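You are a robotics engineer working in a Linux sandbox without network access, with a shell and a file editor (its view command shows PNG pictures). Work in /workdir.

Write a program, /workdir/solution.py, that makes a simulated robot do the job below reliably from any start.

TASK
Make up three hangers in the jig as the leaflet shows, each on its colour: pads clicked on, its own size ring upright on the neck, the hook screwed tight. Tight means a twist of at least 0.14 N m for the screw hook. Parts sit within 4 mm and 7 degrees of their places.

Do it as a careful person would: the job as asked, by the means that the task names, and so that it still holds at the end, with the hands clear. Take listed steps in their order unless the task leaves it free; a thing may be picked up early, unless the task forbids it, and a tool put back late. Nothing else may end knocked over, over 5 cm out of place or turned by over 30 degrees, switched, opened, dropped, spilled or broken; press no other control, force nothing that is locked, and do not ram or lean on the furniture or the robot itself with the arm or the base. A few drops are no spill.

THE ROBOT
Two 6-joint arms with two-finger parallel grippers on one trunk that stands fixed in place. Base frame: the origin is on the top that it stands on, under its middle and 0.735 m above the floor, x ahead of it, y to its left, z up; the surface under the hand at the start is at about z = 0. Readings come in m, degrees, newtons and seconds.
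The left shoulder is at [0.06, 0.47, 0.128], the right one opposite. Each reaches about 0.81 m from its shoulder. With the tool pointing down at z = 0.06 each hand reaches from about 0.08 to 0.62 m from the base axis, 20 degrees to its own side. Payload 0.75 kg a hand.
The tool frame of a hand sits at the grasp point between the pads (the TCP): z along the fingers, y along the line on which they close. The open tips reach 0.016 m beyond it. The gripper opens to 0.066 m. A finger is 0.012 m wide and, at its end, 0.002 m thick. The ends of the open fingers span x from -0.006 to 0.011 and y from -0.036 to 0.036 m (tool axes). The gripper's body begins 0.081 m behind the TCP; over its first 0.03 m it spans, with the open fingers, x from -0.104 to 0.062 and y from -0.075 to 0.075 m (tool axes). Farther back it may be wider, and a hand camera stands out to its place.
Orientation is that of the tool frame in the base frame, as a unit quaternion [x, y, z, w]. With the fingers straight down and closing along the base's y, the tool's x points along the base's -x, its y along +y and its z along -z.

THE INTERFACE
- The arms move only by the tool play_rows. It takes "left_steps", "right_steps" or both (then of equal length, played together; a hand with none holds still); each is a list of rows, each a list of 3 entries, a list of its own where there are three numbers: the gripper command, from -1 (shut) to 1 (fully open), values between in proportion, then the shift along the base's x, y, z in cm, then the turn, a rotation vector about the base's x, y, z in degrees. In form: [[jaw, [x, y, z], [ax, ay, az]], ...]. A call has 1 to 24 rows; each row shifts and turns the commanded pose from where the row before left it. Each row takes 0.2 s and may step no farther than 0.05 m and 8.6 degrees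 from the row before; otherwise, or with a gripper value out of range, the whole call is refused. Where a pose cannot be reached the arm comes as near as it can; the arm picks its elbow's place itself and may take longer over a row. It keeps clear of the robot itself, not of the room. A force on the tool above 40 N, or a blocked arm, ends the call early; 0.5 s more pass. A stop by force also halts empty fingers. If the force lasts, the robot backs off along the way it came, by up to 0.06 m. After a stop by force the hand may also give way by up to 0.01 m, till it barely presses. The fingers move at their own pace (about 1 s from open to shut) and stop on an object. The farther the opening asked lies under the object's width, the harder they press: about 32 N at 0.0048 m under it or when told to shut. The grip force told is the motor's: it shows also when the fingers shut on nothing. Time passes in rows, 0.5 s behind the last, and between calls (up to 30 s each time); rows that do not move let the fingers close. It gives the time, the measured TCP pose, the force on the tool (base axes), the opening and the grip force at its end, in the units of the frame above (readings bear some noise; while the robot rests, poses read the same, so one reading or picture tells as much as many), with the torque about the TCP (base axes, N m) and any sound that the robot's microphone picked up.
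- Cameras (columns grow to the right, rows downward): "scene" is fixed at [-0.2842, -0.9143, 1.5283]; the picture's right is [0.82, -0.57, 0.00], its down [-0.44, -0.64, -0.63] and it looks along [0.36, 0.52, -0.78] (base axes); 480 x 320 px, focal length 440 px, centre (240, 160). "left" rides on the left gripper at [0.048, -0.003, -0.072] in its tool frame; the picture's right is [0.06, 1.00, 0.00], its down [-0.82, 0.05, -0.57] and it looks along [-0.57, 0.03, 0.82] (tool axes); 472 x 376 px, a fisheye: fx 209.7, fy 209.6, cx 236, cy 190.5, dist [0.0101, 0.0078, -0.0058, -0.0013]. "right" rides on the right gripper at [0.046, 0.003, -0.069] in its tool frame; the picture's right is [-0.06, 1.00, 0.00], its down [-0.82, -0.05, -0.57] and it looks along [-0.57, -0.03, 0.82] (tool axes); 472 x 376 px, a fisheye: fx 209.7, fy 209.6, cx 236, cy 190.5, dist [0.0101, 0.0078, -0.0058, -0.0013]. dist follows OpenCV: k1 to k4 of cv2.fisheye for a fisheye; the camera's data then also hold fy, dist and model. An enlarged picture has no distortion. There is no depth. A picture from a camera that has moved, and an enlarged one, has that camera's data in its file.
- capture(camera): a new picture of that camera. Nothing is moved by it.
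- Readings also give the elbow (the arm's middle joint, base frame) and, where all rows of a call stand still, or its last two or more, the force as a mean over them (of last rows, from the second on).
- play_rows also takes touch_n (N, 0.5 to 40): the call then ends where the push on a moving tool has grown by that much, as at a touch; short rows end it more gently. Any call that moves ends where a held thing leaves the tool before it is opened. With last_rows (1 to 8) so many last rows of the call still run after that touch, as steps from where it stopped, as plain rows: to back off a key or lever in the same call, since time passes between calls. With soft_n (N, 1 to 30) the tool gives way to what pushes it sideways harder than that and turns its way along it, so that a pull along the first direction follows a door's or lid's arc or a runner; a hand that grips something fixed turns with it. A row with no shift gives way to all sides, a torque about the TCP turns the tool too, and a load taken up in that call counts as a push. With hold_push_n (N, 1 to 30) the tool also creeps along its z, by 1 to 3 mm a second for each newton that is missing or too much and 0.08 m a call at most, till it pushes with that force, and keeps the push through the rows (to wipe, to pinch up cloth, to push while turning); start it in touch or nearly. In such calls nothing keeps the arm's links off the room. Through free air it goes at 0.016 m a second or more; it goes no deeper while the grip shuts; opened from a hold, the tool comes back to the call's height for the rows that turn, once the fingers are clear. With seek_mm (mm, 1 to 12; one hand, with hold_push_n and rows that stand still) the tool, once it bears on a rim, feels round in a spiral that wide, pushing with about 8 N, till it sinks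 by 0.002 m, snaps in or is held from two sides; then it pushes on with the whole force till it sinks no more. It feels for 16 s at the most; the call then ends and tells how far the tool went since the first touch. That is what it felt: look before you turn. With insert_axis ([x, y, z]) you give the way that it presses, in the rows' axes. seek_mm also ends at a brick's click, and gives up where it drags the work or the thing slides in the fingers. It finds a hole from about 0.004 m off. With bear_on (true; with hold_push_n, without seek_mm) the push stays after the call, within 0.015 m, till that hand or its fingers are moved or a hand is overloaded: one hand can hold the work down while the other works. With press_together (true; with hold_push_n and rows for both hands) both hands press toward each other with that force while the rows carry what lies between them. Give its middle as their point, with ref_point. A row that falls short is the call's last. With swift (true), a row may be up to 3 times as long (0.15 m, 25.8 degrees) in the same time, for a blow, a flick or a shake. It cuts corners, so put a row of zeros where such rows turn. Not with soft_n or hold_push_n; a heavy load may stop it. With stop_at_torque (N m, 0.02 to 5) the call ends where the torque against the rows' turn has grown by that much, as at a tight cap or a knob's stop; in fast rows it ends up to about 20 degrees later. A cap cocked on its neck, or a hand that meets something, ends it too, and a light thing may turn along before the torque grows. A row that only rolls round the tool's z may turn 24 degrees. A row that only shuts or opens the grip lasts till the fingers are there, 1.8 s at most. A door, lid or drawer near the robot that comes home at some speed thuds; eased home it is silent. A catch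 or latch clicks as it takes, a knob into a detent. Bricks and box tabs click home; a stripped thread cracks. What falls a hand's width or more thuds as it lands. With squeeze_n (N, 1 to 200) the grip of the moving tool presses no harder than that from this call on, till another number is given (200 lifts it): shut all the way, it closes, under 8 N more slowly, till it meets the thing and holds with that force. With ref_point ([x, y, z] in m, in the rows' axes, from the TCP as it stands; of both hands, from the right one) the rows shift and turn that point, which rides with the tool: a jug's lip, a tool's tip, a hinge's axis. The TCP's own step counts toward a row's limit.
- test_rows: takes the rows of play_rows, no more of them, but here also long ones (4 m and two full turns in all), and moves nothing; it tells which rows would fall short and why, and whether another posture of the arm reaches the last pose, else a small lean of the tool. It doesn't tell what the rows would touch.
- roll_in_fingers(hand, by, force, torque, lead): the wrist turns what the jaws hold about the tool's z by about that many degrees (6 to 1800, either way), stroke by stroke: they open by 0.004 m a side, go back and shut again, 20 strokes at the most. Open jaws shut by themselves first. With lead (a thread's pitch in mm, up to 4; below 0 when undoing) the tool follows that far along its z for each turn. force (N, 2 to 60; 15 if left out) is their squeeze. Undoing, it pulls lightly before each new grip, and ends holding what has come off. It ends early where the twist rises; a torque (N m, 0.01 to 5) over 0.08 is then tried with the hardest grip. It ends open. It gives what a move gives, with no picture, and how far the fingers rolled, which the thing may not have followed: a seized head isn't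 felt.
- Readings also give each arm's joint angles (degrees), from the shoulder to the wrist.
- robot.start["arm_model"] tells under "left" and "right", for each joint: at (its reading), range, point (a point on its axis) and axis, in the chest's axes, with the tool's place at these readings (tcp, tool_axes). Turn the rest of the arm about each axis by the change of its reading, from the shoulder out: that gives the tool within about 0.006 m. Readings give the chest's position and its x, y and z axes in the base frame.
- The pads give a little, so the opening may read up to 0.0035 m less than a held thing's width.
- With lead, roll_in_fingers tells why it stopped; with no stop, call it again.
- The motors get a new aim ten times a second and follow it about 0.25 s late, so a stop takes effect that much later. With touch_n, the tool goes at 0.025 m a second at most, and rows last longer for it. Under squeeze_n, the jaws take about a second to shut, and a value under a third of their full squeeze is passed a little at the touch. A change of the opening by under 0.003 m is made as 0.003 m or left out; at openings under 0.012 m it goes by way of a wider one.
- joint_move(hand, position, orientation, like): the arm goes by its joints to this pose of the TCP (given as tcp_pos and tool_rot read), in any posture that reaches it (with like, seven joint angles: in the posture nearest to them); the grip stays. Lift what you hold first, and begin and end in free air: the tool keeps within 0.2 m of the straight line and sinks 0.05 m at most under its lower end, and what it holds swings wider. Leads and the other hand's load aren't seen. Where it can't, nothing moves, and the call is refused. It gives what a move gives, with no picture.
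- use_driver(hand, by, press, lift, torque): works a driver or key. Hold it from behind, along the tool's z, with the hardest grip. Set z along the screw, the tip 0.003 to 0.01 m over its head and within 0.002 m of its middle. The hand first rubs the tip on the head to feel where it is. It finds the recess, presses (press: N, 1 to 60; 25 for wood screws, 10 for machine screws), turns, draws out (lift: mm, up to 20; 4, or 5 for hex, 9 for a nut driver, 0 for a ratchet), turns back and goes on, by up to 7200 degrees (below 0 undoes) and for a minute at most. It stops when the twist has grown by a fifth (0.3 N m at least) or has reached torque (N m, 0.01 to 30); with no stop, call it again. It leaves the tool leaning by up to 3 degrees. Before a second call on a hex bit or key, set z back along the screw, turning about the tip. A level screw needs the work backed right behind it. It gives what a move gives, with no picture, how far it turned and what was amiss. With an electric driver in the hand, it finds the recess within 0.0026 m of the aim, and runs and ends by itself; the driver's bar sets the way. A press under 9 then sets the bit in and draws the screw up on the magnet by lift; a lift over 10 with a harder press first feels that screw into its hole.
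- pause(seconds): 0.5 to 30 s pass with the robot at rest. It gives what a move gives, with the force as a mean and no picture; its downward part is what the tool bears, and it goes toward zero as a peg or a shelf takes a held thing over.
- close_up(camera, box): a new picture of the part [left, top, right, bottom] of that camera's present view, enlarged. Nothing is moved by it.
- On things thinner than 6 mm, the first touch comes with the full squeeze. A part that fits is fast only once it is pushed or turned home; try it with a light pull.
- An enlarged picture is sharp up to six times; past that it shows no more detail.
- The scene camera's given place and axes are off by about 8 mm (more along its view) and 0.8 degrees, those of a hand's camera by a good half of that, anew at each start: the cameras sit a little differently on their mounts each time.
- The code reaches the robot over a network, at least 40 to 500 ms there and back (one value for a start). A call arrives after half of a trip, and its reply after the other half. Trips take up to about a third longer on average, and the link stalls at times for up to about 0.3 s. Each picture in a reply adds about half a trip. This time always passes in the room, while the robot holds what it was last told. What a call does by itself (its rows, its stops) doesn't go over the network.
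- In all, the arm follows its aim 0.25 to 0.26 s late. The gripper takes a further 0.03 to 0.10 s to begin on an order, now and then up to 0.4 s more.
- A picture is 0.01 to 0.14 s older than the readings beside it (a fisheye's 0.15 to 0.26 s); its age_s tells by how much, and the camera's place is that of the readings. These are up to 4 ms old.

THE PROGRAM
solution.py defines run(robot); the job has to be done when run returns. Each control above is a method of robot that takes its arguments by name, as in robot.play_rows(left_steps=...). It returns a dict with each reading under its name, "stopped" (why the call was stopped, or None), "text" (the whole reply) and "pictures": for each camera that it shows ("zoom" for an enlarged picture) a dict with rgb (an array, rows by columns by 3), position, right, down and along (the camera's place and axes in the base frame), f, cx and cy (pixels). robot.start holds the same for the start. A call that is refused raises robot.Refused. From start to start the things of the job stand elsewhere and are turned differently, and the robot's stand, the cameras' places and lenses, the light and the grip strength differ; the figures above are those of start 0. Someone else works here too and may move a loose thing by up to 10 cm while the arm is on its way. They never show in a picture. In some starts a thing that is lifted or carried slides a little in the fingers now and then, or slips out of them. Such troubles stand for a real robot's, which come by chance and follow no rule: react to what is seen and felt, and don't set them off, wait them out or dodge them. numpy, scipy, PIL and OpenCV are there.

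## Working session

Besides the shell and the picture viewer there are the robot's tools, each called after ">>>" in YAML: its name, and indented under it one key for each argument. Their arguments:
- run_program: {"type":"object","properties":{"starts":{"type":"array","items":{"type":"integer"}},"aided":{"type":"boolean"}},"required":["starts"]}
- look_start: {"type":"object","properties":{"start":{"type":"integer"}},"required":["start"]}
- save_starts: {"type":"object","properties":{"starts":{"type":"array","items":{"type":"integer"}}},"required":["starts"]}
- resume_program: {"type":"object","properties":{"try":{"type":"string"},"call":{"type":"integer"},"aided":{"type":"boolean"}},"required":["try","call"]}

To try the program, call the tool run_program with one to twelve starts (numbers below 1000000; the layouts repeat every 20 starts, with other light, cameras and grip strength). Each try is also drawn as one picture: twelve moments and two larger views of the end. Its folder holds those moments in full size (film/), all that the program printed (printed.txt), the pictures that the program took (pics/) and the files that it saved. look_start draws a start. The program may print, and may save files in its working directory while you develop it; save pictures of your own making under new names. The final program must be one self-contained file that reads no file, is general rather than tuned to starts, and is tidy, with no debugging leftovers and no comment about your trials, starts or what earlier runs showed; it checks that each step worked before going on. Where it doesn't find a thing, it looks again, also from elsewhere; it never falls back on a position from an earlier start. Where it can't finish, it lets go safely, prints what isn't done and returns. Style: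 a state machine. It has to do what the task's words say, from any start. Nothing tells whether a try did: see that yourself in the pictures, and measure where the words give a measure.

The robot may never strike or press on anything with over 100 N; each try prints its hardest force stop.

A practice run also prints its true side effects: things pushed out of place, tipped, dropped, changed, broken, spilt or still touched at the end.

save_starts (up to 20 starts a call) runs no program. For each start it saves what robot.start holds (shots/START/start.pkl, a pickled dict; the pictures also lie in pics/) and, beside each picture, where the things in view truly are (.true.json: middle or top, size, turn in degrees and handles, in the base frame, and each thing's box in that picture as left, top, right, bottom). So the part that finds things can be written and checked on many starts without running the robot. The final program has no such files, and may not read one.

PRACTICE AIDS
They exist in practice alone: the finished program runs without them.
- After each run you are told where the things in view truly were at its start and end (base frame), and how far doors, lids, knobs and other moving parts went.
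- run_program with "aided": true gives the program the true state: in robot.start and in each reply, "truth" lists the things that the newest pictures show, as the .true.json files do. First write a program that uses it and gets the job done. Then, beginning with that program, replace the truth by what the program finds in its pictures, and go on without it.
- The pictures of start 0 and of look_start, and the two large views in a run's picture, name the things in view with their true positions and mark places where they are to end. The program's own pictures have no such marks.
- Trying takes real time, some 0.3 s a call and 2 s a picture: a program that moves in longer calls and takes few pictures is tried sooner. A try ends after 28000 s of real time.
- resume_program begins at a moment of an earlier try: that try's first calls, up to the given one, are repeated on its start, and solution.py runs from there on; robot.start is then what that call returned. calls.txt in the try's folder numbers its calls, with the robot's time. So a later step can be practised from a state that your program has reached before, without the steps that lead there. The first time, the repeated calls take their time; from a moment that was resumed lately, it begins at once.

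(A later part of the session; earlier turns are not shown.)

```bash
cd /workdir; cat src/f_arm.py
```

```text
from e_kinematics import *  # DEV


# ---------------------------------------------------------------------------------------------
# One arm: moving, gripping and looking
# ---------------------------------------------------------------------------------------------

WIDE = 0.066
JOINT = np.eye(6)


def sag(joints):
    """By how many degrees the joints would hang under their aims if they had no friction."""
    return np.array([0, 2.35 * norm(links(joints)[1][:2]), 0.45, 0, 0.1, 0])


def stiction(joints):
    """How many degrees an aim has to lead before its joint follows."""
    return np.array([0.08, 1.65 * norm(links(joints)[1][:2]), 0.42, 0.12, 0.25, 0.18])


class Trouble(Exception):
    """A step did not go as planned."""


class Link:
    """Passes calls on to the robot, and keeps its newest readings and what it has heard."""

    def __init__(self, robot):
        self.robot = robot
        self.readings = robot.start
        self.sounds = []

    def call(self, control, **arguments):
        try:
            reply = getattr(self.robot, control)(**arguments)
        except self.robot.Refused as refusal:
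            raise Trouble(f"{control} was refused: {refusal}") from None
        if "time" in reply:
            self.readings = reply
            self.sounds += [line for line in reply["text"].splitlines() if "sound" in line or "heard" in line]
        return reply


class Arm:
    def __init__(self, link, side):
        self.link, self.side = link, side
        self.signs = np.array([-1, 1, 1, -1, 1, -1]) if side == "left" else np.ones(6)
        self.kinematics = Kinematics(pose(SHOULDERS[side]))
        self.lens = View(link.readings["pictures"][side])
        self.mount = inv(self.read_pose()) @ self.lens.frame
        self.aim = self.neutral
        self.aim_known = False
        self.opening = WIDE

    def reading(self, name):
        return self.link.readings[f"{self.side}_{name}"]

    def read_pose(self):
        return pose(self.reading("tcp_pos"), Rotation.from_quat(self.reading("tool_rot")).as_matrix())

    @property
    def joints(self):
        """The joint readings, made finer by the reading of the tool's pose."""
        joints = np.delete(self.reading("joint angles"), 2) * self.signs
        tool = links(joints)[2]
        weights = np.array([1e4] * 3 + [1e3] * 3)
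        slopes = 100 * differences(tool, links(joints + np.eye(6) / 100)[2]) * weights
        miss = differences(tool, pose(-SHOULDERS[self.side]) @ self.read_pose()) * weights
        return joints + np.linalg.solve(slopes @ slopes.T + np.eye(6) * 1100, slopes @ miss)

    @property
    def neutral(self):
        """The aim under which no joint tends to move."""
        joints = self.joints
        return joints - sag(joints)

    @property
    def tool(self):
        return self.kinematics.tool(self.joints)

    @property
    def width(self):
        return self.reading("grip_width")

    # Moving

    def anchor(self):
        """In free air, gives the robot its aim outright, since stops and pushes shift the aim."""
        if not self.aim_known:
            self.aim = self.neutral
            told = links(self.aim)[2]
            self.link.call("joint_move", hand=self.side, position=(told[:3, 3] + SHOULDERS[self.side]).tolist(),
                           orientation=Rotation.from_matrix(told[:3, :3]).as_quat().tolist(),
                           like=np.insert(self.aim * self.signs, 2, 0).tolist())
            self.aim_known = True

    def play(self, aims, **options):
        """Plays one row for each aim. Tells whether they all ran."""
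        jaw = float(np.clip(2 * self.opening / WIDE - 1, -1, 1))
        for first in range(0, len(aims), 24):
            batch = np.array([self.aim, *aims[first:first + 24]])
            told = links(batch)[2]
            rows = [[jaw, (100 * (b - a)[:3, 3]).tolist(), turn_of(b[:3, :3] @ a[:3, :3].T).tolist()]
                    for a, b in zip(told, told[1:])]
            reply = self.link.call("play_rows", **{f"{self.side}_steps": rows}, **options)
            self.aim = batch[-1]
            cut_short = bool(reply["stopped"]) or "out of reach" in reply["text"]
            if cut_short:
                self.aim = self.neutral
            if cut_short or "hold_push_n" in options or "soft_n" in options:
                self.aim_known = False
            if cut_short:
                return False
        return True

    def aims_along(self, path, stride):
        """Aims that draw the joints along a path in spite of their sag and friction."""
        aims, before = [], self.joints
        pull = (self.aim - self.neutral) / stiction(before)
        for joints in path:
            change = joints - before
            pull = pull + (np.sign(change) - pull) * np.clip((np.abs(change) - 0.02) / 0.08, 0, 1)
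            last, before = (aims or [self.aim])[-1], joints
            for count in itertools.count(1):
                steps = np.linspace(last, joints - sag(joints) + pull * stiction(joints), count + 1)
                told = links(steps)[2]
                moves = differences(told[:-1], told[1:])
                if (np.linalg.norm(moves[:, :3], axis=1).max() < stride
                        and np.linalg.norm(moves[:, 3:], axis=1).max() < math.radians(8.3)):
                    break
            aims += list(steps[1:])
        return aims

    def follow(self, path, stride=0.04, rest=1, **options):
        """Moves through joint angles. Tells whether it ran to the end."""
        aims = self.aims_along(path, stride)
        return self.play(aims + aims[-1:] * rest, **options)

    def line(self, start, goal, step=0.012):
        distance, degrees = gap(start, goal)
        count = max(1, math.ceil(distance / step), math.ceil(degrees / 6))
        return self.kinematics.joints(np.array([blend(start, goal, k / count) for k in range(1, count + 1)]))

    def slide(self, goal, step=0.012, **options):
        """Moves the tool along a straight line. Tells whether it ran to the end."""
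        path = self.line(self.tool, goal, step)
        if leeway(path).min() < min(-4, leeway(self.joints) - 1):
            raise Trouble("the way is out of reach")
        return self.follow(path, **options)

    def shift(self, way, **options):
        """Moves the aim by a vector of the world, leaving the joints to trail as they do."""
        told = links(self.aim)[2]
        way = self.kinematics.shoulder[:3, :3].T @ way
        count = math.ceil(norm(way) / (4 * MM))
        return self.play([solve(pose(way * k / count) @ told) for k in range(1, count + 1)], **options)

    def levers(self, point):
        """How a point that rides on the tool moves for a degree of each joint."""
        joints = self.joints
        tools = self.kinematics.tool(joints + JOINT / 100)
        return 100 * (tools[:, :3, :3] @ point + tools[:, :3, 3] - put(self.kinematics.tool(joints), point))

    def dip(self, depth, point, **options):
        """Lowers or raises a point that rides on the tool by the shoulder alone, which keeps it on its line."""
        step = -depth / self.levers(point)[1, 2]
        slack = np.sign(step) * stiction(self.joints)[1] - (self.aim - self.neutral)[1]
        step += 0.8 * slack * (slack * step > 0)
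        count = math.ceil(abs(step) / 0.45)
        return self.play([self.aim + JOINT[1] * step * k / count for k in range(1, count + 1)], **options)

    def relax(self):
        """Takes the strain off the shoulder and the elbow, so that they stay where they are."""
        self.aim = self.aim + 0
        return self.aim + (self.neutral - self.aim) * (JOINT[1] + JOINT[2])

    def point_at(self, target, point, within, leeway_up=None, tries=6):
        """Brings a point that rides on the tool to a target. The wrist aims it, as the big joints stick."""
        for attempt in range(tries + 1):
            miss = target - put(self.tool, point)
            level = leeway_up is None or abs(miss[2]) < leeway_up
            if level and norm(miss[:2]) < within or attempt == tries:
                return norm(miss[:2])
            if not level:
                self.dip(-miss[2], point)
                continue
            slopes = self.levers(point)[3:5, :2] / MM
            step = np.linalg.solve(slopes @ slopes.T + 0.2 * np.eye(2), slopes @ miss[:2] / MM)
            roll = -step[0] * math.cos(math.radians(self.joints[4]))
            self.play([(self.aim if leeway_up is None else self.relax()) + 0.9 * np.array([0, 0, 0, *step, roll])])

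    def clear(self, room, joints, opening, margin, under=None, load=None):
        """Which postures are in range and keep the arm, the hand and its load off things."""
        elbow, wrist, _ = links(joints + np.degrees(self.kinematics.values[6:12]))
        tools = self.kinematics.tool(joints)
        crook = hinge(2, joints[..., 0]) @ hinge(1, joints[..., 1]) @ (UPPER_ARM * Z)
        limb = np.stack([crook] + [elbow + share * (wrist - elbow) for share in (0, 0.4, 0.6, 0.8, 1)], -2)
        limb = np.concatenate([put(self.kinematics.shoulder, limb),
                               (tools[..., :3, 3] - 0.16 * tools[..., :3, 2])[..., None, :]], -2)
        clear = (limb[..., 2] - room.level(limb, 0.04)).min(-1) > 0.04
        clear &= room.admits(tools, opening, margin, under)
        return clear if load is None else clear & (room.headroom(tools, load, margin) > margin)

    def route(self, room, start, goal, load=None):
        """A clear path between two postures, by way of raised ones where need be."""
        opening = max(self.opening, self.width)
        for margin in (0.02, 0.008, 0.003):
            for up, down in ((0, 0), (5, 5), (12, 0), (0, 12), (12, 12), (22, 10), (10, 22), (22, 22), (38, 38)):
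                corners = [start, start - np.eye(6)[1] * up, goal - np.eye(6)[1] * down, goal]
                path = np.vstack([np.linspace(a, b, 2 + int(np.abs(b - a).max() / 1.5))
                                  for a, b in zip(corners, corners[1:])])
                spots = self.kinematics.tool(path)[:, :3, 3]
                way = np.minimum(np.linalg.norm(spots - spots[0], axis=1), np.linalg.norm(spots - spots[-1], axis=1))
                way += np.minimum(np.abs(path - start).max(1), np.abs(path - goal).max(1)) * MM
                if (self.clear(room, path[way > 0.008], opening, 0.003, load=load).all()
                        and self.clear(room, path[way > 2.5 * margin], opening, margin, load=load).all()):
                    return [b for a, b in zip(corners, corners[1:]) if np.any(a != b)] or [goal]
        return None

    def travel(self, room, goal, load=None):
        self.anchor()
        path = self.route(room, self.joints, goal, load)
        if path is None:
            raise Trouble("there is no clear way")
        if not self.follow(path, rest=2):
            raise Trouble("the arm was stopped on its way")

    def grip(self, opening, **options):
        self.opening = opening
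        self.play([self.aim] * 2, **options)
        return self.width

    # Looking

    def look(self, points=None, least=60):
        """A picture, enlarged round the points if there are any."""
        if points is None:
            picture = self.link.call("capture", camera=self.side)["pictures"][self.side]
        else:
            lens = self.lens
            lens.frame = self.tool @ self.mount
            pixels = lens.pixels(points)
            half = min(max(np.ptp(pixels, axis=0).max() / 2 + 8, least / 2), 140)
            middle = np.clip((pixels.min(0) + pixels.max(0)) / 2, half, [lens.width - half, lens.height - half])
            box = [int(value) for value in (*(middle - half), *(middle + half))]
            picture = self.link.call("close_up", camera=self.side, box=box)["pictures"]["zoom"]
        view = View(picture)
        view.joints = self.joints
        view.fingers = fingers_at(self.width)
        self.pose_view(view)
        return view

    def pose_view(self, view):
        """Sets a view where the newest knowledge of the arm has it."""
        view.tool = self.kinematics.tool(view.joints)
        view.frame = view.tool @ self.mount
        view.screens = [(shape, inv(self.mount) @ place, 1.5 * MM) for shape, place in view.fingers]

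    def find_mount(self):
        """Fits the fingers in the hand's own pictures, which tells how the camera sits on the hand."""
        views = []
        for opening in (0.02, 0.043, WIDE):
            self.grip(opening)
            whole = self.link.call("capture", camera=self.side)["pictures"][self.side]
            middle = self.link.call("close_up", camera=self.side, box=[126, 100, 346, 320])["pictures"]["zoom"]
            for picture in (whole, middle):
                views.append(View(picture))
                views[-1].frame, views[-1].fingers = self.mount, fingers_at(self.width)
        pivot = pose(self.mount[:3, 3])
        options = dict(parts=lambda view: [(shape, inv(pivot) @ place) for shape, place in view.fingers],
                       spread=np.array([0.004] * 3 + [0.4] * 3), only=lambda points: points[:, 2] > -0.0285, pitch=4)
        rough = Fit(views[::2], pivot=pivot, reaches=(28, 16, 8, 4), **options)
        fit = Fit(views, pivot=rough.pivot, reaches=(6, 4, 3), **options)
        if fit.share > 0.6:
            self.mount = pivot @ inv(fit.pivot) @ self.mount
        return fit.share > 0.6

    def take_bearings(self, view, others=(), guesses=(np.eye(4),)):
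        """Fits the bench in a view, and learns from that where the tool is."""
        spread = np.minimum(self.kinematics.spread(view.joints), [0.008] * 3 + [3] * 3)
        blur = 3 * (spread[:3].max() / 0.25 + math.radians(spread[3:].max())) * view.focal[0]
        reaches = [reach for reach in (25, 12) if reach < 2 * blur] + [5, 3]
        best = None
        for guess in guesses:
            tool = view.tool @ guess
            view.frame = tool @ self.mount
            fit = Fit([view], [(BENCH, inv(tool))], tool, 3 * spread, reaches, others)
            if best is None or fit.share > best[0].share:
                best = fit, tidy(inv(fit.motion) @ tool)
            if fit.share > 0.75:
                break
        fit, tool = best
        found = fit.share > 0.6 and fit.count > 60
        if found:
            self.kinematics.learn(view.joints, tool, fit.doubt)
        self.pose_view(view)
        return found
```

```bash
cd /workdir; cat src/g_setup.py src/h_plan.py
```

```text
from f_arm import *  # DEV


# ---------------------------------------------------------------------------------------------
# Finding the jig, and calibrating an arm on it
# ---------------------------------------------------------------------------------------------

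def painted(rgb, colour):
    """Where a picture shows the paint of the parts of that colour."""
    r, g, b = np.moveaxis(rgb, -1, 0)
    total = r + g + b + 30
    if colour == YELLOW:
        return (g - b > 0.235 * total) & (r - g < 0.22 * total)
    if colour == RED:
        return (r - g > 0.26 * total) & (g - b < 0.1 * total)
    return b - r > 0.11 * total


def blobs(mask, least):
    """The pixels (column, row) of each patch of a mask."""
    count, labels, stats, _ = cv2.connectedComponentsWithStats(mask.astype(np.uint8))
    return [np.argwhere(labels == n)[:, ::-1] for n in range(1, count) if stats[n, cv2.CC_STAT_AREA] >= least]


def guess_jig(view):
    """Poses of the jig that go with the red and blue patches in a view, the likeliest first."""
    rgb = cv2.GaussianBlur(view.rgb.astype(np.float32), (0, 0), 1)
    patches = {}
    for colour in (RED, BLUE):
        boxes = [cv2.minAreaRect(view.on_level(blob, PLATE_TOP * MM)[:, :2].astype(np.float32) / MM)
                 for blob in blobs(painted(rgb, colour), 120)]
        patches[colour] = [box for box in boxes if 25 < min(box[1]) < 60 and 50 < max(box[1]) < 120]
    guesses = []
    for red, blue in itertools.product(patches[RED], patches[BLUE]):
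        way = np.subtract(blue[0], red[0])
        if abs(norm(way) - PITCH) < 25:
            whole = max(red, blue, key=lambda box: max(box[1]))
            yaw = heading(way) + wrap(whole[2] - heading(way), 90)
            place = pose((*np.multiply(whole[0], MM), 0), turn(Z * yaw)) @ pose(-X * PITCH * MM * (whole is blue))
            guesses.append((abs(norm(way) - PITCH), place))
    return [place for _, place in sorted(guesses, key=lambda guess: guess[0])]


def posture(arm, place, yaw=0.0, lean=0.0):
    """Joint angles for a pose in the robot's own frame; y and yaw count towards the arm's side."""
    side = np.sign(SHOULDERS[arm.side][1])
    return solve(pose(np.multiply(place, (1, side, 1)) - SHOULDERS[arm.side], pointing(side * yaw, lean)))


def park(arm):
    return posture(arm, (0.27, 0.5, 0.27), 0, 0)


def calibrate_camera(arm):
    for place, yaw, lean in (((0.38, 0.40, 0.31), 10, 45), ((0.30, 0.50, 0.30), 40, 40), ((0.33, 0.3, 0.3), 0, 0)):
        arm.anchor()
        arm.follow([posture(arm, place, yaw, lean)], rest=2)
        if arm.find_mount():
            return
    raise Trouble(f"the {arm.side} camera does not show its fingers")


def find_jig(arm):
    tilts = [spin(axis * 4 * way) for axis in (Z, X, Y) for way in (1, -1)]
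    for place, yaw in (((0.29, 0.09, 0.25), -10), ((0.24, 0.03, 0.25), -30), ((0.33, 0.25, 0.27), -45),
                       ((0.2, 0.15, 0.3), 0)):
        arm.follow([posture(arm, place, yaw)], rest=2)
        arm.kinematics = Kinematics(pose(SHOULDERS[arm.side]))
        view = arm.look()
        for jig in guess_jig(view):
            arm.kinematics = Kinematics(inv(jig) @ pose(SHOULDERS[arm.side]))
            arm.pose_view(view)
            pivots = [inv(view.tool) @ tilt @ view.tool for tilt in tilts]
            if arm.take_bearings(view, guesses=[np.eye(4), *pivots]):
                return [view]
    raise Trouble("the jig is not in sight")


def calibrate_joints(arm):
    """Looks at the jig from different postures. Returns the views."""
    views = find_jig(arm)
    nods = [spin(axis * 3 * way) for axis in (Z, X, Y) for way in (1, -1)]
    for place, yaw, lean in (((0.34, 0.10, 0.22), -60, 10), ((0.36, 0.20, 0.21), -90, 30), ((0.3, 0.02, 0.21), 45, -20),
                             ((0.24, 0.12, 0.21), 0, 25), ((0.37, 0.13, 0.21), -150, 5), ((0.38, 0.05, 0.23), -20, 15)):
        arm.follow([posture(arm, place, yaw, lean)], rest=2)
        view = arm.look()
        if arm.take_bearings(view, guesses=[np.eye(4), *nods]):
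            views.append(view)
    if len(views) < 4:
        raise Trouble(f"the {arm.side} arm could not be calibrated")
    for view in views:
        arm.pose_view(view)
    return views
from g_setup import *  # DEV


# ---------------------------------------------------------------------------------------------
# Ways to hold each kind of part, and the choice among them
# ---------------------------------------------------------------------------------------------

TIP = np.array([3.5, 0, 16]) * MM
APPROACH = 0.03


def pinches(point, closing, leans, width, cost=0.0, depth=0.0, along=-Z):
    """Grips that close along a line through a point, the fingers leaning about that line.

    The fingertips go past the point by depth. Each grip is (tool pose, width, cost).
    """
    grips = []
    for side, lean in itertools.product((1, -1), leans):
        fingers = turn(closing * lean) @ along
        rotation = np.column_stack([np.cross(side * closing, fingers), side * closing, fingers])
        grips.append((pose(np.multiply(point, MM) - rotation @ (TIP - Z * depth * MM), rotation), width * MM, cost))
    return grips


class Kind:
    """What parts of one sort have in common.

    poses lists how such a part can rest on a level top; twins are the turns that leave it as good as it was.
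    """

    def __init__(self, name, shapes, grips, poses, twins):
        self.name, self.shapes, self.poses = name, shapes, poses
        self.twins = np.array([spin(Z * yaw) for yaw in twins])
        self.grips, self.widths, self.costs = map(np.array, zip(*grips))
        shape = next(iter(shapes.values()))
        corners = np.vstack([lump.points for lump in shape.lumps])
        self.middle = (corners.min(0) + corners.max(0)) / 2
        self.hull = Lump(corners).points
        points = shape.samples[:, :3]
        self.points = points[np.unique(np.floor(points / (5 * MM)), axis=0, return_index=True)[1]]


def lying(rotation, height):
    return pose(Z * height * MM, turn(rotation))


HANGER_KIND = Kind(
    "hanger", HANGERS,
    [*pinches((27, 0, 51), Y, range(-20, 41, 10), 11.7), *pinches((-27, 0, 51), Y, range(-40, 21, 10), 11.7)],
    [np.eye(4)], (0, 180))
PAD_KIND = Kind(
    "pad", {ANY: PAD},
    [*pinches((0, 0, 4.5), Y, range(-40, 41, 10), 33.6), *pinches((0, 0, 8), Y, range(-40, 41, 10), 33.6, 1.5),
     *pinches((0, 0, 5.5), Y, (*range(-180, -49, 15), *range(60, 180, 15)), 33.6, 2)],
    [np.eye(4)], (0, 180))
RING_KIND = Kind(
    "ring", RINGS,
    [grip for yaw in range(0, 180, 15) for grip in
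     pinches((0, 0, RING_TOP / 2), turn(Z * yaw) @ Y, range(-180, 180, 15), 27, depth=2.5)],
    [np.eye(4)], range(0, 360, 360))
HOOK_KIND = Kind(
    "hook", {ANY: HOOK},
    [*pinches((0, 0, 1.5), X, (*range(-135, -44, 15), *range(45, 136, 15)), 20, depth=3)],
    [lying(X * 96, 9.95), lying(X * -96, 9.95)], range(0, 360, 15))


class Part:
    def __init__(self, kind, colour, place):
        self.kind, self.colour, self.place = kind, colour, place
        self.shape = kind.shapes[colour]

    @property
    def centre(self):
        return put(self.place, self.kind.middle)


def lifted(poses, height):
    return pose(Z * height) @ poses


def backed(tools, distance):
    return tools @ pose(-Z * distance)


def strain(arm, room, tools, width):
    """How ill each tool pose suits the arm for taking or leaving a thing that wide; inf where it cannot."""
    flat = tools.reshape(-1, 4, 4)
    costs = np.full(len(flat), np.inf)
    chosen = np.flatnonzero(flat[:, 2, 2] < -0.1)
    ways = np.stack([flat[chosen], backed(flat[chosen], APPROACH), lifted(flat[chosen], APPROACH)])
    joints = arm.kinematics.joints(ways)
    room_to_move = leeway(joints).min(0)
    for first in range(0, len(chosen), 4000):
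        batch = first + np.flatnonzero(room_to_move[first:first + 4000] > 1)
        for way, margin, under in ((0, 1 * MM, 0), (1, 3 * MM, 2 * MM), (2, 3 * MM, 2 * MM)):
            batch = batch[arm.clear(room, joints[way, batch], width + 7 * MM, margin, under)]
        roomy = arm.clear(room, joints[0, batch], width + 14 * MM, 4 * MM, 0)
        lean = np.degrees(np.arccos(-flat[chosen[batch], 2, 2].clip(-1, 1)))
        costs[chosen[batch]] = (lean / 35) ** 2 + 2 * ~roomy + 4 / (1 + room_to_move[batch] / 2)
    return costs.reshape(tools.shape[:-2])
```

```bash
cd /workdir; cat dev/exp.py; echo ------; cat dev/boot.py; echo ------; cat solution.py; echo -----; cat dev/lib.py | head -110; cat dev/vis.py dev/tile.py dev/truth.py dev/calls.py
```

```text
from boot import *
from h_plan import *
from truth import things
import cv2
from vis import draw
KINDS={'hanger':HANGER_KIND,'pad':PAD_KIND,'ring':RING_KIND,'hook':HOOK_KIND}
CN={'yellow':YELLOW,'red':RED,'blue':BLUE}
def seed(st):
    th=things(st%20); jig=[t for t in th if 'jig' in t['name']][0]; parts=[]
    for t in th:
        k=t['name'].split()[-1]
        if k not in KINDS: continue
        c=np.array(t['centre'])-[*jig['centre'][:2],0]; K=KINDS[k]
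        R=turn(Z*t['yaw'])@(turn(X*96) if k=='hook' and t['tilt']>45 else np.eye(3))
        p=Part(K,CN.get(t['name'].split()[0],ANY),pose(c,R)@pose(-K.middle)); p.tilt=t['tilt']; parts.append(p)
    return parts
FIXED=Room([(BENCH,np.eye(4)),(SURROUNDINGS,np.eye(4))])
def room_of(parts,*skip): return Room([(p.shape,p.place) for p in parts if p not in skip],FIXED)
N=[0]
def snap(view,items,name,others=()):
    N[0]+=1; cv2.imwrite(f'v{N[0]:02d}_{name}.png',draw(view,items,1,200/np.percentile(view.rgb,98),pitch=6,text=name,others=others))
def fmt(T): return '%s %s'%(np.round(T[:3,3]*1e3,1),np.round(turn_of(T),1))
def items(parts,*skip): return [(p.shape,p.place) for p in parts if p not in skip]
def fit_part(views,part,spread,reaches,others):
    mid=pose(part.kind.middle)
    f=Fit(views,[(part.shape,inv(mid))],part.place@mid,np.array(spread,float),reaches,others)
    part.place=f.pivot@inv(mid); return f
def sight(arm,parts,part,name):
    v=arm.look(); ok=arm.take_bearings(v,items(parts))
    if part.kind is not HANGER_KIND: v=arm.look(put(part.place,part.kind.hull))
    f=fit_part([v],part,[.003]*3+[3]*3,(20,10,5,3),items(parts,part))
    snap(v,[(part.shape,part.place)],name); print(name,ok,'share %.2f'%f.share,f.count,fmt(part.place))
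def goto(arm,room,tool,load=None):
    arm.travel(room,arm.kinematics.joints(tool),load)
def choose(arm,parts,part,goals,extra=0):
    K=part.kind; room=room_of(parts,part)
    a=strain(arm,room,part.place@K.grips,K.widths[0])+K.costs+extra
    b=strain(arm,room,goals[:,None]@K.grips,K.widths[0])
    tot=a+b; i,j=np.unravel_index(np.argmin(tot),tot.shape); print('choice',tot[i,j],a[j],i,j)
    assert np.isfinite(tot[i,j])
    return goals[i],K.grips[j],K.widths[j]
def pick(arm,parts,part,grip,width,name):
    arm.opening=min(width+0.014,WIDE)
    goto(arm,room_of(parts),backed(part.place@grip,APPROACH+.01))
    sight(arm,parts,part,name+'_pre')
    T=part.place@grip
    arm.slide(backed(T,.012)); arm.slide(T,step=.004); print(' off',fmt(inv(T)@arm.tool))
    w=arm.grip(0); w=arm.grip(max(w-.0052,0)); part.held=inv(arm.tool)@part.place; print(' width',w,arm.reading('finger_force'))
    arm.slide(lifted(arm.tool,.035)); inhand(arm,parts,part,name+'_held')
def inhand(arm,parts,part,name):
    part.place=arm.tool@part.held
    v=arm.look() if part.kind is HANGER_KIND else arm.look(put(part.place,part.kind.hull))
    f=fit_part([v],part,[.002]*3+[4]*3,(16,8,4,3),[])
    new=inv(arm.tool)@part.place; print(name,'share %.2f'%f.share,f.count,'change',fmt(inv(part.held)@new),'w',arm.width); part.held=new
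    snap(v,[(part.shape,part.place)],name); return v
def hover(arm,parts,part,goal,height):
    goto(arm,room_of(parts,part),lifted(goal,height)@inv(part.held),put(part.held,part.kind.points)); part.place=arm.tool@part.held
    v=arm.look(); print(' bearings',arm.take_bearings(v,items(parts))); part.place=arm.tool@part.held; return v
def state(arm,part,goal,tag=''):
    r=arm.link.readings
    print('  ',tag,fmt(inv(goal)@arm.tool@part.held),'F',arm.reading('ft_force'),'T',arm.reading('wrist_torque'),'w',arm.width,r['stopped'] or '',extra(r))
def extra(r):
    return [x[:260] for x in r['text'].splitlines() if not x.startswith(('left_','right_','chest','time:','left joints','right joints','stops so far','picture','truth'))]
def let_go(arm,part,width):
    arm.grip(width+0.012); part.place=arm.tool@part.held; arm.slide(backed(arm.tool,.04)); arm.anchor()
def hanger_seat(c): return pose((PATCHES[c]*PITCH*MM,0,PLATE_TOP*MM),turn(Z*90))
def keep(name,link,arms,parts): save(name,link,arms,[(p.kind.name,p.colour,p.place,getattr(p,'held',None)) for p in parts])
def restore(robot,path,n):
    rb,link,arms,ps=load(robot,'/workdir/runs/'+path+'.ck'); rb.n=n; parts=[]
    for k,c,pl,h in ps: parts.append(Part(KINDS[k],c,pl)); parts[-1].held=h
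    return rb,link,arms,parts
def near(parts,K,x,y): return min([p for p in parts if p.kind is K],key=lambda p:norm(p.centre[:2]-np.array([x,y])*MM))
def of(parts,K,c): return [p for p in parts if p.kind is K and p.colour==c][0]
def pad_seat(h,end):
    T=h.place@pose((PEG_AT*MM,0,(ARM_TOP-CHANNEL_TOP)*MM))
    return T if T[1,3]*end>0 else h.place@pose((-PEG_AT*MM,0,(ARM_TOP-CHANNEL_TOP)*MM))
def do_hanger(L,parts,c):
    h=of(parts,HANGER_KIND,c)
    goal,grip,w=choose(L,parts,h,hanger_seat(c)@h.kind.twins)
    pick(L,parts,h,grip,w,'hanger')
    hover(L,parts,h,goal,.03); inhand(L,parts,h,'hanger_over')
    T=goal@inv(h.held)
    L.slide(lifted(T,.016)); L.settle(lifted(T,.016),TIP); state(L,h,goal,'over')
    L.slide(lifted(T,-.003),step=.004); state(L,h,goal,'down')
    let_go(L,h,w); h.place=goal; sight(L,parts,h,'hanger_done')
E6=np.eye(6)
def crown(A,p,depth=.008,q3=55):
    """postures with the slot of the fingers over the top of the loop"""
    top=put(p.place,Z*(LOOP_AT+LOOP_RADIUS)*MM); out=unit((top-A.kinematics.shoulder[:3,3])*[1,1,0])
    for lean in range(0,45,2):
        z=turn(np.cross(out,Z)*lean)@-Z; res=[]
        for s in (1,-1):
            y=unit(np.cross(z,s*p.place[:3,0])); Rm=np.column_stack([np.cross(y,z),y,z])
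            T=pose(top-Rm@(Z*(.016-depth)),Rm); res.append((A.kinematics.joints(T),T))
        if res[0][0][2]>q3: break
    j,T=min(res,key=lambda r:r[0][5]); return T,j,lean
def lower(A,target,point,tol=.0015,within=.0008):
    for k in range(6):
        e=put(A.tool,point)[2]-target[2]
        if e<tol: break
        A.shift(-Z*e*(.7 if k==0 else 1))
    A.point_at(target,point,within,3)
def watch(A,parts,spot,dist=.11,elev=(5,15,25),az=range(-180,180,15)):
    room=room_of(parts); best=None
    for e in elev:
        for a in az:
            d=turn(Z*a)@turn(Y*e)@X; x=unit(np.cross(d,Z))
            for s in (1,-1):
                cam=pose(spot-d*dist,np.column_stack([s*x,np.cross(d,s*x),d]))@spin(X*-20); T=cam@inv(A.mount); j=A.kinematics.joints(T)
                if leeway(j)>5 and A.clear(room,j,WIDE,.01):
                    c=e-leeway(j)*.3
                    if best is None or c<best[0]: best=(c,j,e,a,s)
    return best
------
import sys,pickle,os,time; sys.path[:0]=['/workdir/dev','/workdir/src']
from g_setup import *
from lib import Log
np.set_printoptions(suppress=True,linewidth=200,precision=2)
def boot(robot):
    rb=Log(robot); link=Link(rb); arms={s:Arm(link,s) for s in ('left','right')}
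    for a in arms.values(): calibrate_camera(a)
    for a in arms.values():
        a.views=calibrate_joints(a); a.follow([park(a)])
    return rb,link,arms
def save(name,link,*state):
    rb=link.robot; link.robot=None
    pickle.dump((link,*state),open(name+'.ck','wb')); link.robot=rb; print('checkpoint',name,'call',rb.n)
def load(robot,path):
    st=pickle.load(open(path,'rb')); st[0].robot=Log(robot); return (st[0].robot,*st)
def truth(link):
    """things in the jig's frame, gathered over all replies"""
    return link.readings.get('truth')
------
import sys; sys.path.insert(0,'/workdir/dev')
from exp import *
def run(robot):
    rb,link,arms,parts=restore(robot,'013_start15/stands',199); L,R=arms['left'],arms['right']
    p=near(parts,HOOK_KIND,-80,0); h=of(parts,HANGER_KIND,YELLOW)
    R.anchor(); R.slide(lifted(backed(R.tool,.03),.03))
    spot=p.place[:3,3].copy(); b=watch(R,parts,spot,.21,az=range(30,150,10)); R.opening=WIDE; R.travel(room_of(parts),b[1])
    def see(name):
        v=R.look(put(p.place,p.kind.hull)); f=fit_part([v],p,[.001,.001,.002,1,1,15],(20,10,5,3),items(parts,p))
        snap(v,[(p.shape,p.place)],name+'w'); print(name,'share %.2f'%f.share,fmt(p.place),'yaw %.1f'%heading(p.place[:3,0]))
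    A=L
    T,j,lean=crown(A,p,.010,84); print(j,lean)
    A.opening=.025; pt=Z*.006; top=put(T,pt)
    goto(A,room_of(parts),lifted(T,.03))
    v=A.look(); print(A.take_bearings(v,items(parts)))
    def stroke(T,by,**kw):
        A.follow([A.kinematics.joints(lifted(T,.025))]); A.slide(T,step=.006); e=put(A.tool,pt)-put(T,pt)
        A.grip(.005); n=math.ceil(abs(by)/20); A.play([A.aim+E6[5]*by*k/n for k in range(1,n+1)],**kw)
        print('stroke',e*1e3,(put(A.tool,pt)-put(T,pt))*1e3,A.joints[5].round(1),(A.aim-A.joints)[5].round(2),A.reading('wrist_torque'),A.width,A.reading('finger_force'),extra(link.readings))
    def leave():
        A.grip(.025); A.slide(lifted(A.tool,.025)); A.anchor()
    stroke(T@spin(Z*180),-80); leave(); p.place=p.place@spin(Z*70); see('backed'); p.place=pose(spot,turn(Z*heading(p.place[:3,0])))
    for k in range(13):
        T,j,lean=crown(A,p,.010,84)
        stroke(T,188,stop_at_torque=.15); st=link.readings['stopped']; leave()
        p.place=p.place@spin(Z*-180); p.place[2,3]-=.0005
        if k in (0,5,10,11,12) or st: see('after%d'%k); p.place=pose([*spot[:2],p.place[2,3]],turn(Z*heading(p.place[:3,0])))
        if st and 'torque' in st: break
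    keep('turned',link,arms,parts)
-----
"""Development helpers: logging robot wrapper and simple motion."""
import pickle, os, math, time
import numpy as np
from scipy.spatial.transform import Rotation as Rot
DOWN=np.array([[-1.,0,0],[0,1,0],[0,0,-1]])
def Rz(d): return Rot.from_euler('z',d,degrees=True).as_matrix()
def Ry(d): return Rot.from_euler('y',d,degrees=True).as_matrix()
def Rx(d): return Rot.from_euler('x',d,degrees=True).as_matrix()
def rv(R): return Rot.from_matrix(R).as_rotvec(degrees=True)
def ex(v): return Rot.from_rotvec(v,degrees=True).as_matrix()
def tool(yaw=0,pitch=0,roll=0):
    """pitch>0 leans the fingers away from the camera side (forward at yaw 0)."""
    return Rz(yaw)@Ry(-pitch)@Rx(roll)@DOWN
class Log:
    def __init__(s,robot):
        s.robot=robot; s.start=robot.start; s.Refused=robot.Refused; s.n=0; s.last=dict(robot.start)
        s.f=open('log.pkl','wb'); s.tag=''
        pickle.dump(('start',{},robot.start,'',time.time()),s.f)
    def __getattr__(s,name):
        def call(**kw):
            r=getattr(s.robot,name)(**kw); s.n+=1
            if 'time' in r: s.last=r
            pickle.dump((name,kw,r,s.tag,time.time()),s.f); s.f.flush()
            return r
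        return call
def readlog(run):
    import glob
    p=glob.glob(f'/workdir/runs/{run:03d}_*/log.pkl')[0] if isinstance(run,int) else f'/workdir/runs/{run[0]:03d}_start{run[1]}/log.pkl' if isinstance(run,tuple) else run
    out=[]
    with open(p,'rb') as f:
        while True:
            try: out.append(pickle.load(f))
            except (EOFError,pickle.UnpicklingError): break
    return out
class Arm:
    def __init__(s,rb,side):
        s.rb=rb; s.side=side; s.p,s.R=s.meas(); s.jaw=1.0
    def meas(s):
        r=s.rb.last
        return np.array(r[s.side+'_tcp_pos']),Rot.from_quat(r[s.side+'_tool_rot']).as_matrix()
    def get(s,k): return s.rb.last[s.side+'_'+k]
    def go(s,p=None,R=None,jaw=None,step=0.035,astep=7.,still=0,**kw):
        p=s.p if p is None else np.array(p,float); R=s.R if R is None else R
        if jaw is not None: s.jaw=jaw
        d=p-s.p; a=rv(R@s.R.T)
        n=max(1,int(math.ceil(max(np.linalg.norm(d)/step,np.linalg.norm(a)/astep))))
        rows=[[s.jaw,list(map(float,d*100/n)),list(map(float,a/n))]]*n+[[s.jaw,[0,0,0],[0,0,0]]]*still
        for i in range(0,len(rows),24):
            r=s.rb.play_rows(**{s.side+'_steps':rows[i:i+24]},**kw)
            if r['stopped']: break
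        s.p,s.R=p,R
        if r['stopped']:
            print('stopped',s.rb.n,r['stopped']); s.p,s.R=s.meas()
        return r
    def err(s):
        p,R=s.meas(); return np.round((p-s.p)*1000,1),np.round(rv(R@s.R.T),1)
    def cap(s): return s.rb.capture(camera=s.side)['pictures'][s.side]
    def zoom(s,box): return s.rb.close_up(camera=s.side,box=[int(b) for b in box])['pictures']['zoom']
def project(pic,P):
    P=np.atleast_2d(P)-pic['position']
    c=np.stack([P@pic['right'],P@pic['down'],P@pic['along']],1)
    if pic.get('model')=='fisheye':
        r=np.hypot(c[:,0],c[:,1]); t=np.arctan2(r,c[:,2]); k=pic['dist']
        td=t*(1+k[0]*t**2+k[1]*t**4+k[2]*t**6+k[3]*t**8)
        return np.stack([pic['cx']+pic['f']*td*c[:,0]/r,pic['cy']+pic['fy']*td*c[:,1]/r],1)
    return np.stack([pic['cx']+pic['f']*c[:,0]/c[:,2],pic['cy']+pic['f']*c[:,1]/c[:,2]],1)
UP=np.hypot(0.05955,0.3); BEND=math.degrees(math.atan2(0.05955,0.3))
LO=np.array([-175,-104,2,-175,-105,-175.]); HI=np.array([175,70,178,175,126,175.])
def sgn(side): return 1. if side=='right' else -1.
def shoulder(side): return np.array([0.06,-0.47*sgn(side),0.128])
def joints(side,r):
    q=np.delete(np.array(r[side+'_joint angles'],float),2); q[[0,3,5]]*=sgn(side); return q
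def fk(side,q):
    A=Rz(q[0]); B=A@Ry(q[1]); C=B@Ry(q[2]); R=C@Rz(q[3])@Ry(q[4])@Rz(q[5])
    return shoulder(side)+B@[0.05955,0,0.3]+C@[0,0,0.3]+R@[0,0,0.1997],R
def ik(side,p,R,like=None):
    w=p-R[:,2]*0.1997-shoulder(side); r=np.hypot(w[0],w[1]); d=np.linalg.norm(w)
    c=(d*d-UP*UP-0.09)/(2*UP*0.3)
    if abs(c)>1: return None
    e=math.acos(c); q1=math.degrees(math.atan2(w[1],w[0]))
    q2=math.degrees(math.atan2(r,w[2])-math.atan2(0.3*math.sin(e),UP+0.3*c))-BEND; q3=math.degrees(e)+BEND
    M=(Rz(q1)@Ry(q2+q3)).T@R
    q5=math.degrees(math.acos(np.clip(M[2,2],-1,1)))
    return np.array([q1,q2,q3,math.degrees(math.atan2(M[1,2],M[0,2])),q5,math.degrees(math.atan2(M[2,1],-M[2,0]))])
def qrows(A,qs):
    rows=[]
    for q in qs:
        p,R=fk(A.side,q); rows.append([A.jaw,list(map(float,(p-A.p)*100)),list(map(float,rv(R@A.R.T)))]); A.p,A.R=p,R
    return rows
def qplay(A,qs,**kw):
    rows=qrows(A,qs)
    for i in range(0,len(rows),24):
        r=A.rb.play_rows(**{A.side+'_steps':rows[i:i+24]},**kw)
        if r['stopped'] or 'out of reach' in r['text']: print('PROBLEM',A.rb.n,r['stopped'],[k for k in r if 'reach' in k])
    return r
def qgo(A,q,still=3,**kw):
    q0=ik(A.side,A.p,A.R); n=max(1,int(np.ceil(np.abs(q-q0).max()/5)))
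    while True:
        qs=[q0+(q-q0)*k/n for k in range(n+1)]; T=[fk(A.side,x) for x in qs]
        if all(np.linalg.norm(a[0]-b[0])<0.04 and np.linalg.norm(rv(a[1]@b[1].T))<8 for a,b in zip(T,T[1:])): break
        n+=1
    return qplay(A,qs[1:]+[q]*still,**kw)
import sys,json,glob,pickle; sys.path.insert(0,'/workdir/src')
from d_parts import *
from tile import tile
from lib import readlog,joints
np.set_printoptions(suppress=True,linewidth=200,precision=2)
def loadpic(f):
    p={k:np.array(v) if isinstance(v,list) else v for k,v in json.load(open(f[:-4]+'.json')).items()}
    p['rgb']=cv2.imread(f)[...,::-1].copy(); return p
COL={METAL:(0,255,0),ANY:(255,255,255),PALE:(0,255,0),DARK:(255,0,255),WOOD:(255,255,0),RED:(255,255,0),YELLOW:(255,0,0),BLUE:(0,255,255)}
def draw(view,items,s=2,gain=1.,pitch=3,text=None,others=()):
    im=cv2.resize(np.clip(view.rgb[...,::-1]*float(gain),0,255).astype(np.uint8),None,fx=s,fy=s,interpolation=cv2.INTER_CUBIC)
    for n,(sh,pl) in enumerate(items):
        o=Outline(view,sh,pl,list(items[:n])+list(items[n+1:])+list(others),pitch)
        for p,c in zip(o.pixels,o.colour):
            cv2.circle(im,tuple(np.round(((p+0.5)*s-0.5)*16).astype(int)),8,COL[int(c)],-1,cv2.LINE_AA,4)
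    if text: cv2.putText(im,text,(4,16),0,0.55,(0,255,0),1)
    return im
def logviews(run):
    """(index, side, View, last reading) for every picture of a logged run"""
    l=readlog(run); last=l[0][2]; out=[]
    for i,(name,kw,r,tag,_) in enumerate(l):
        if 'time' in r: last=r
        for c,p in r.get('pictures',{}).items():
            side=kw.get('camera',c)
            v=View(p); v.side=side; v.reading=last; v.index=i; v.zoom=c=='zoom'; v.tag=tag; v.truth=r.get('truth')
            out.append(v)
    return out
def tcp(r,side): return pose(r[side+'_tcp_pos'],Rotation.from_quat(r[side+'_tool_rot']).as_matrix())
import sys,cv2,numpy as np
def tile(files,out,cols=3,rot=False,scale=1.0,label=True):
    ims=[]
    for f in files:
        im=cv2.imread(f) if isinstance(f,str) else f
        if rot: im=im[::-1,::-1].copy()
        if scale!=1: im=cv2.resize(im,None,fx=scale,fy=scale,interpolation=cv2.INTER_CUBIC if scale>1 else cv2.INTER_AREA)
        if label and isinstance(f,str): cv2.putText(im,f.split('/')[-1][:-4],(4,14),0,0.5,(0,255,0),1)
        ims.append(im)
    h=max(i.shape[0] for i in ims); w=max(i.shape[1] for i in ims)
    cols=min(cols,len(ims)); rows=-(-len(ims)//cols)
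    o=np.zeros((rows*h,cols*w,3),np.uint8)
    for k,i in enumerate(ims): o[k//cols*h:k//cols*h+i.shape[0],k%cols*w:k%cols*w+i.shape[1]]=i
    cv2.imwrite(out,o)
if __name__=='__main__':
    import argparse
    a=argparse.ArgumentParser(); a.add_argument('files',nargs='+'); a.add_argument('-o',default='/workdir/view/t.png'); a.add_argument('-c',type=int,default=3); a.add_argument('-r',action='store_true'); a.add_argument('-s',type=float,default=1)
    a=a.parse_args(); tile(a.files,a.o,a.c,a.r,a.s)
import json,pickle
def things(s):
    out={}
    for c in ['scene','left','right']:
        for t in json.load(open(f'/workdir/shots/{s}/pics/000_{c}.true.json'))['things']:
            out[(t['name'],tuple(t['centre']))]=t
    return sorted(out.values(),key=lambda t:t['name'].split()[-1]+t['name'])
if __name__=='__main__':
  for s in range(20):
    d=pickle.load(open(f'/workdir/shots/{s}/start.pkl','rb'))
    print('---',s,d['left_tcp_pos'],d['right_tcp_pos'],d['pictures']['scene']['position'],d['pictures']['scene']['f'])
    th=things(s)
    for k in ['jig','hanger','ring','pad','hook']:
        print('  ',k,' | '.join(f"{t['name'][0]} {t['centre'][0]*1000:.0f},{t['centre'][1]*1000:.0f},{t['centre'][2]*1000:.0f} y{t['yaw']:.0f} t{t['tilt']}" for t in th if t['name'].endswith(k)))
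    print('  other',[t for t in th if t['name'].split()[-1] not in ['jig','hanger','ring','pad','hook']])
from vis import *
from f_arm import *
import sys
l=readlog((int(sys.argv[1]),int(sys.argv[2]))); a,b=int(sys.argv[3]),int(sys.argv[4])
for i,(name,kw,r,tag,t) in list(enumerate(l))[a:b]:
    if i==0: continue
    if 'time' not in r: print(i,name,kw); continue
    s='left' if 'left_steps' in kw or kw.get('hand')=='left' else 'right'
    rows=kw.get(s+'_steps',[]); d=np.sum([x[1] for x in rows],0)*10 if rows else ''
    q=solve(pose(-SHOULDERS[s])@tcp(r,s))
    extra=[x for x in r['text'].splitlines() if not x.startswith(('left_','right_','chest','time:','left joints','right joints','stops so far','picture','truth'))]
    print(i,name[:5],r['time'],s[0],len(rows),d,np.array(r[s+'_tcp_pos'])*1e3,q,r[s+'_ft_force'],r[s+'_grip_width'],[e[:200] for e in extra] or '')
```

View /workdir/start0/pics/000_scene.png

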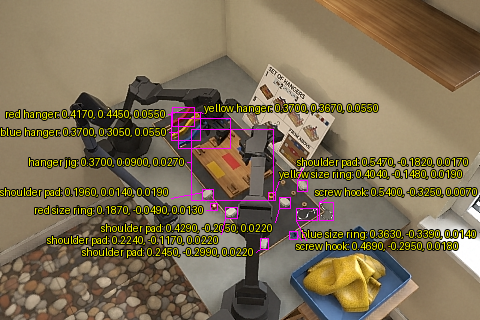

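```bash
cd /workdir; ls runs; ls view | head -50; ls runs/001_start0/pics | head -40
```

```text
002_start1
003_start0
004_start0
005_start8
006_start8
007_start17
007_start3
007_start8
008_start0
008_start1
008_start15
008_start19
008_start7
008_start9
009_start0
009_start7
010_start0
010_start15
010_start3
010_start7
011_start15
012_start15
013_start15
014_start15
015_start15
016_start15
017_start15
018_start15
019_start15
020_start15
021_start15
022_start0
022_start15
022_start7
022_start9
023_start15
024_start15
025_start15
026_start15
a.png
b.png
g.png
leaf.png
m_left0.png
m_left1.png
m_right0.png
m_right1.png
m_scene0.png
m_scene1.png
t.png
t1.png
t2.pngls: cannot access 'runs/001_start0/pics': No such file or directory
```

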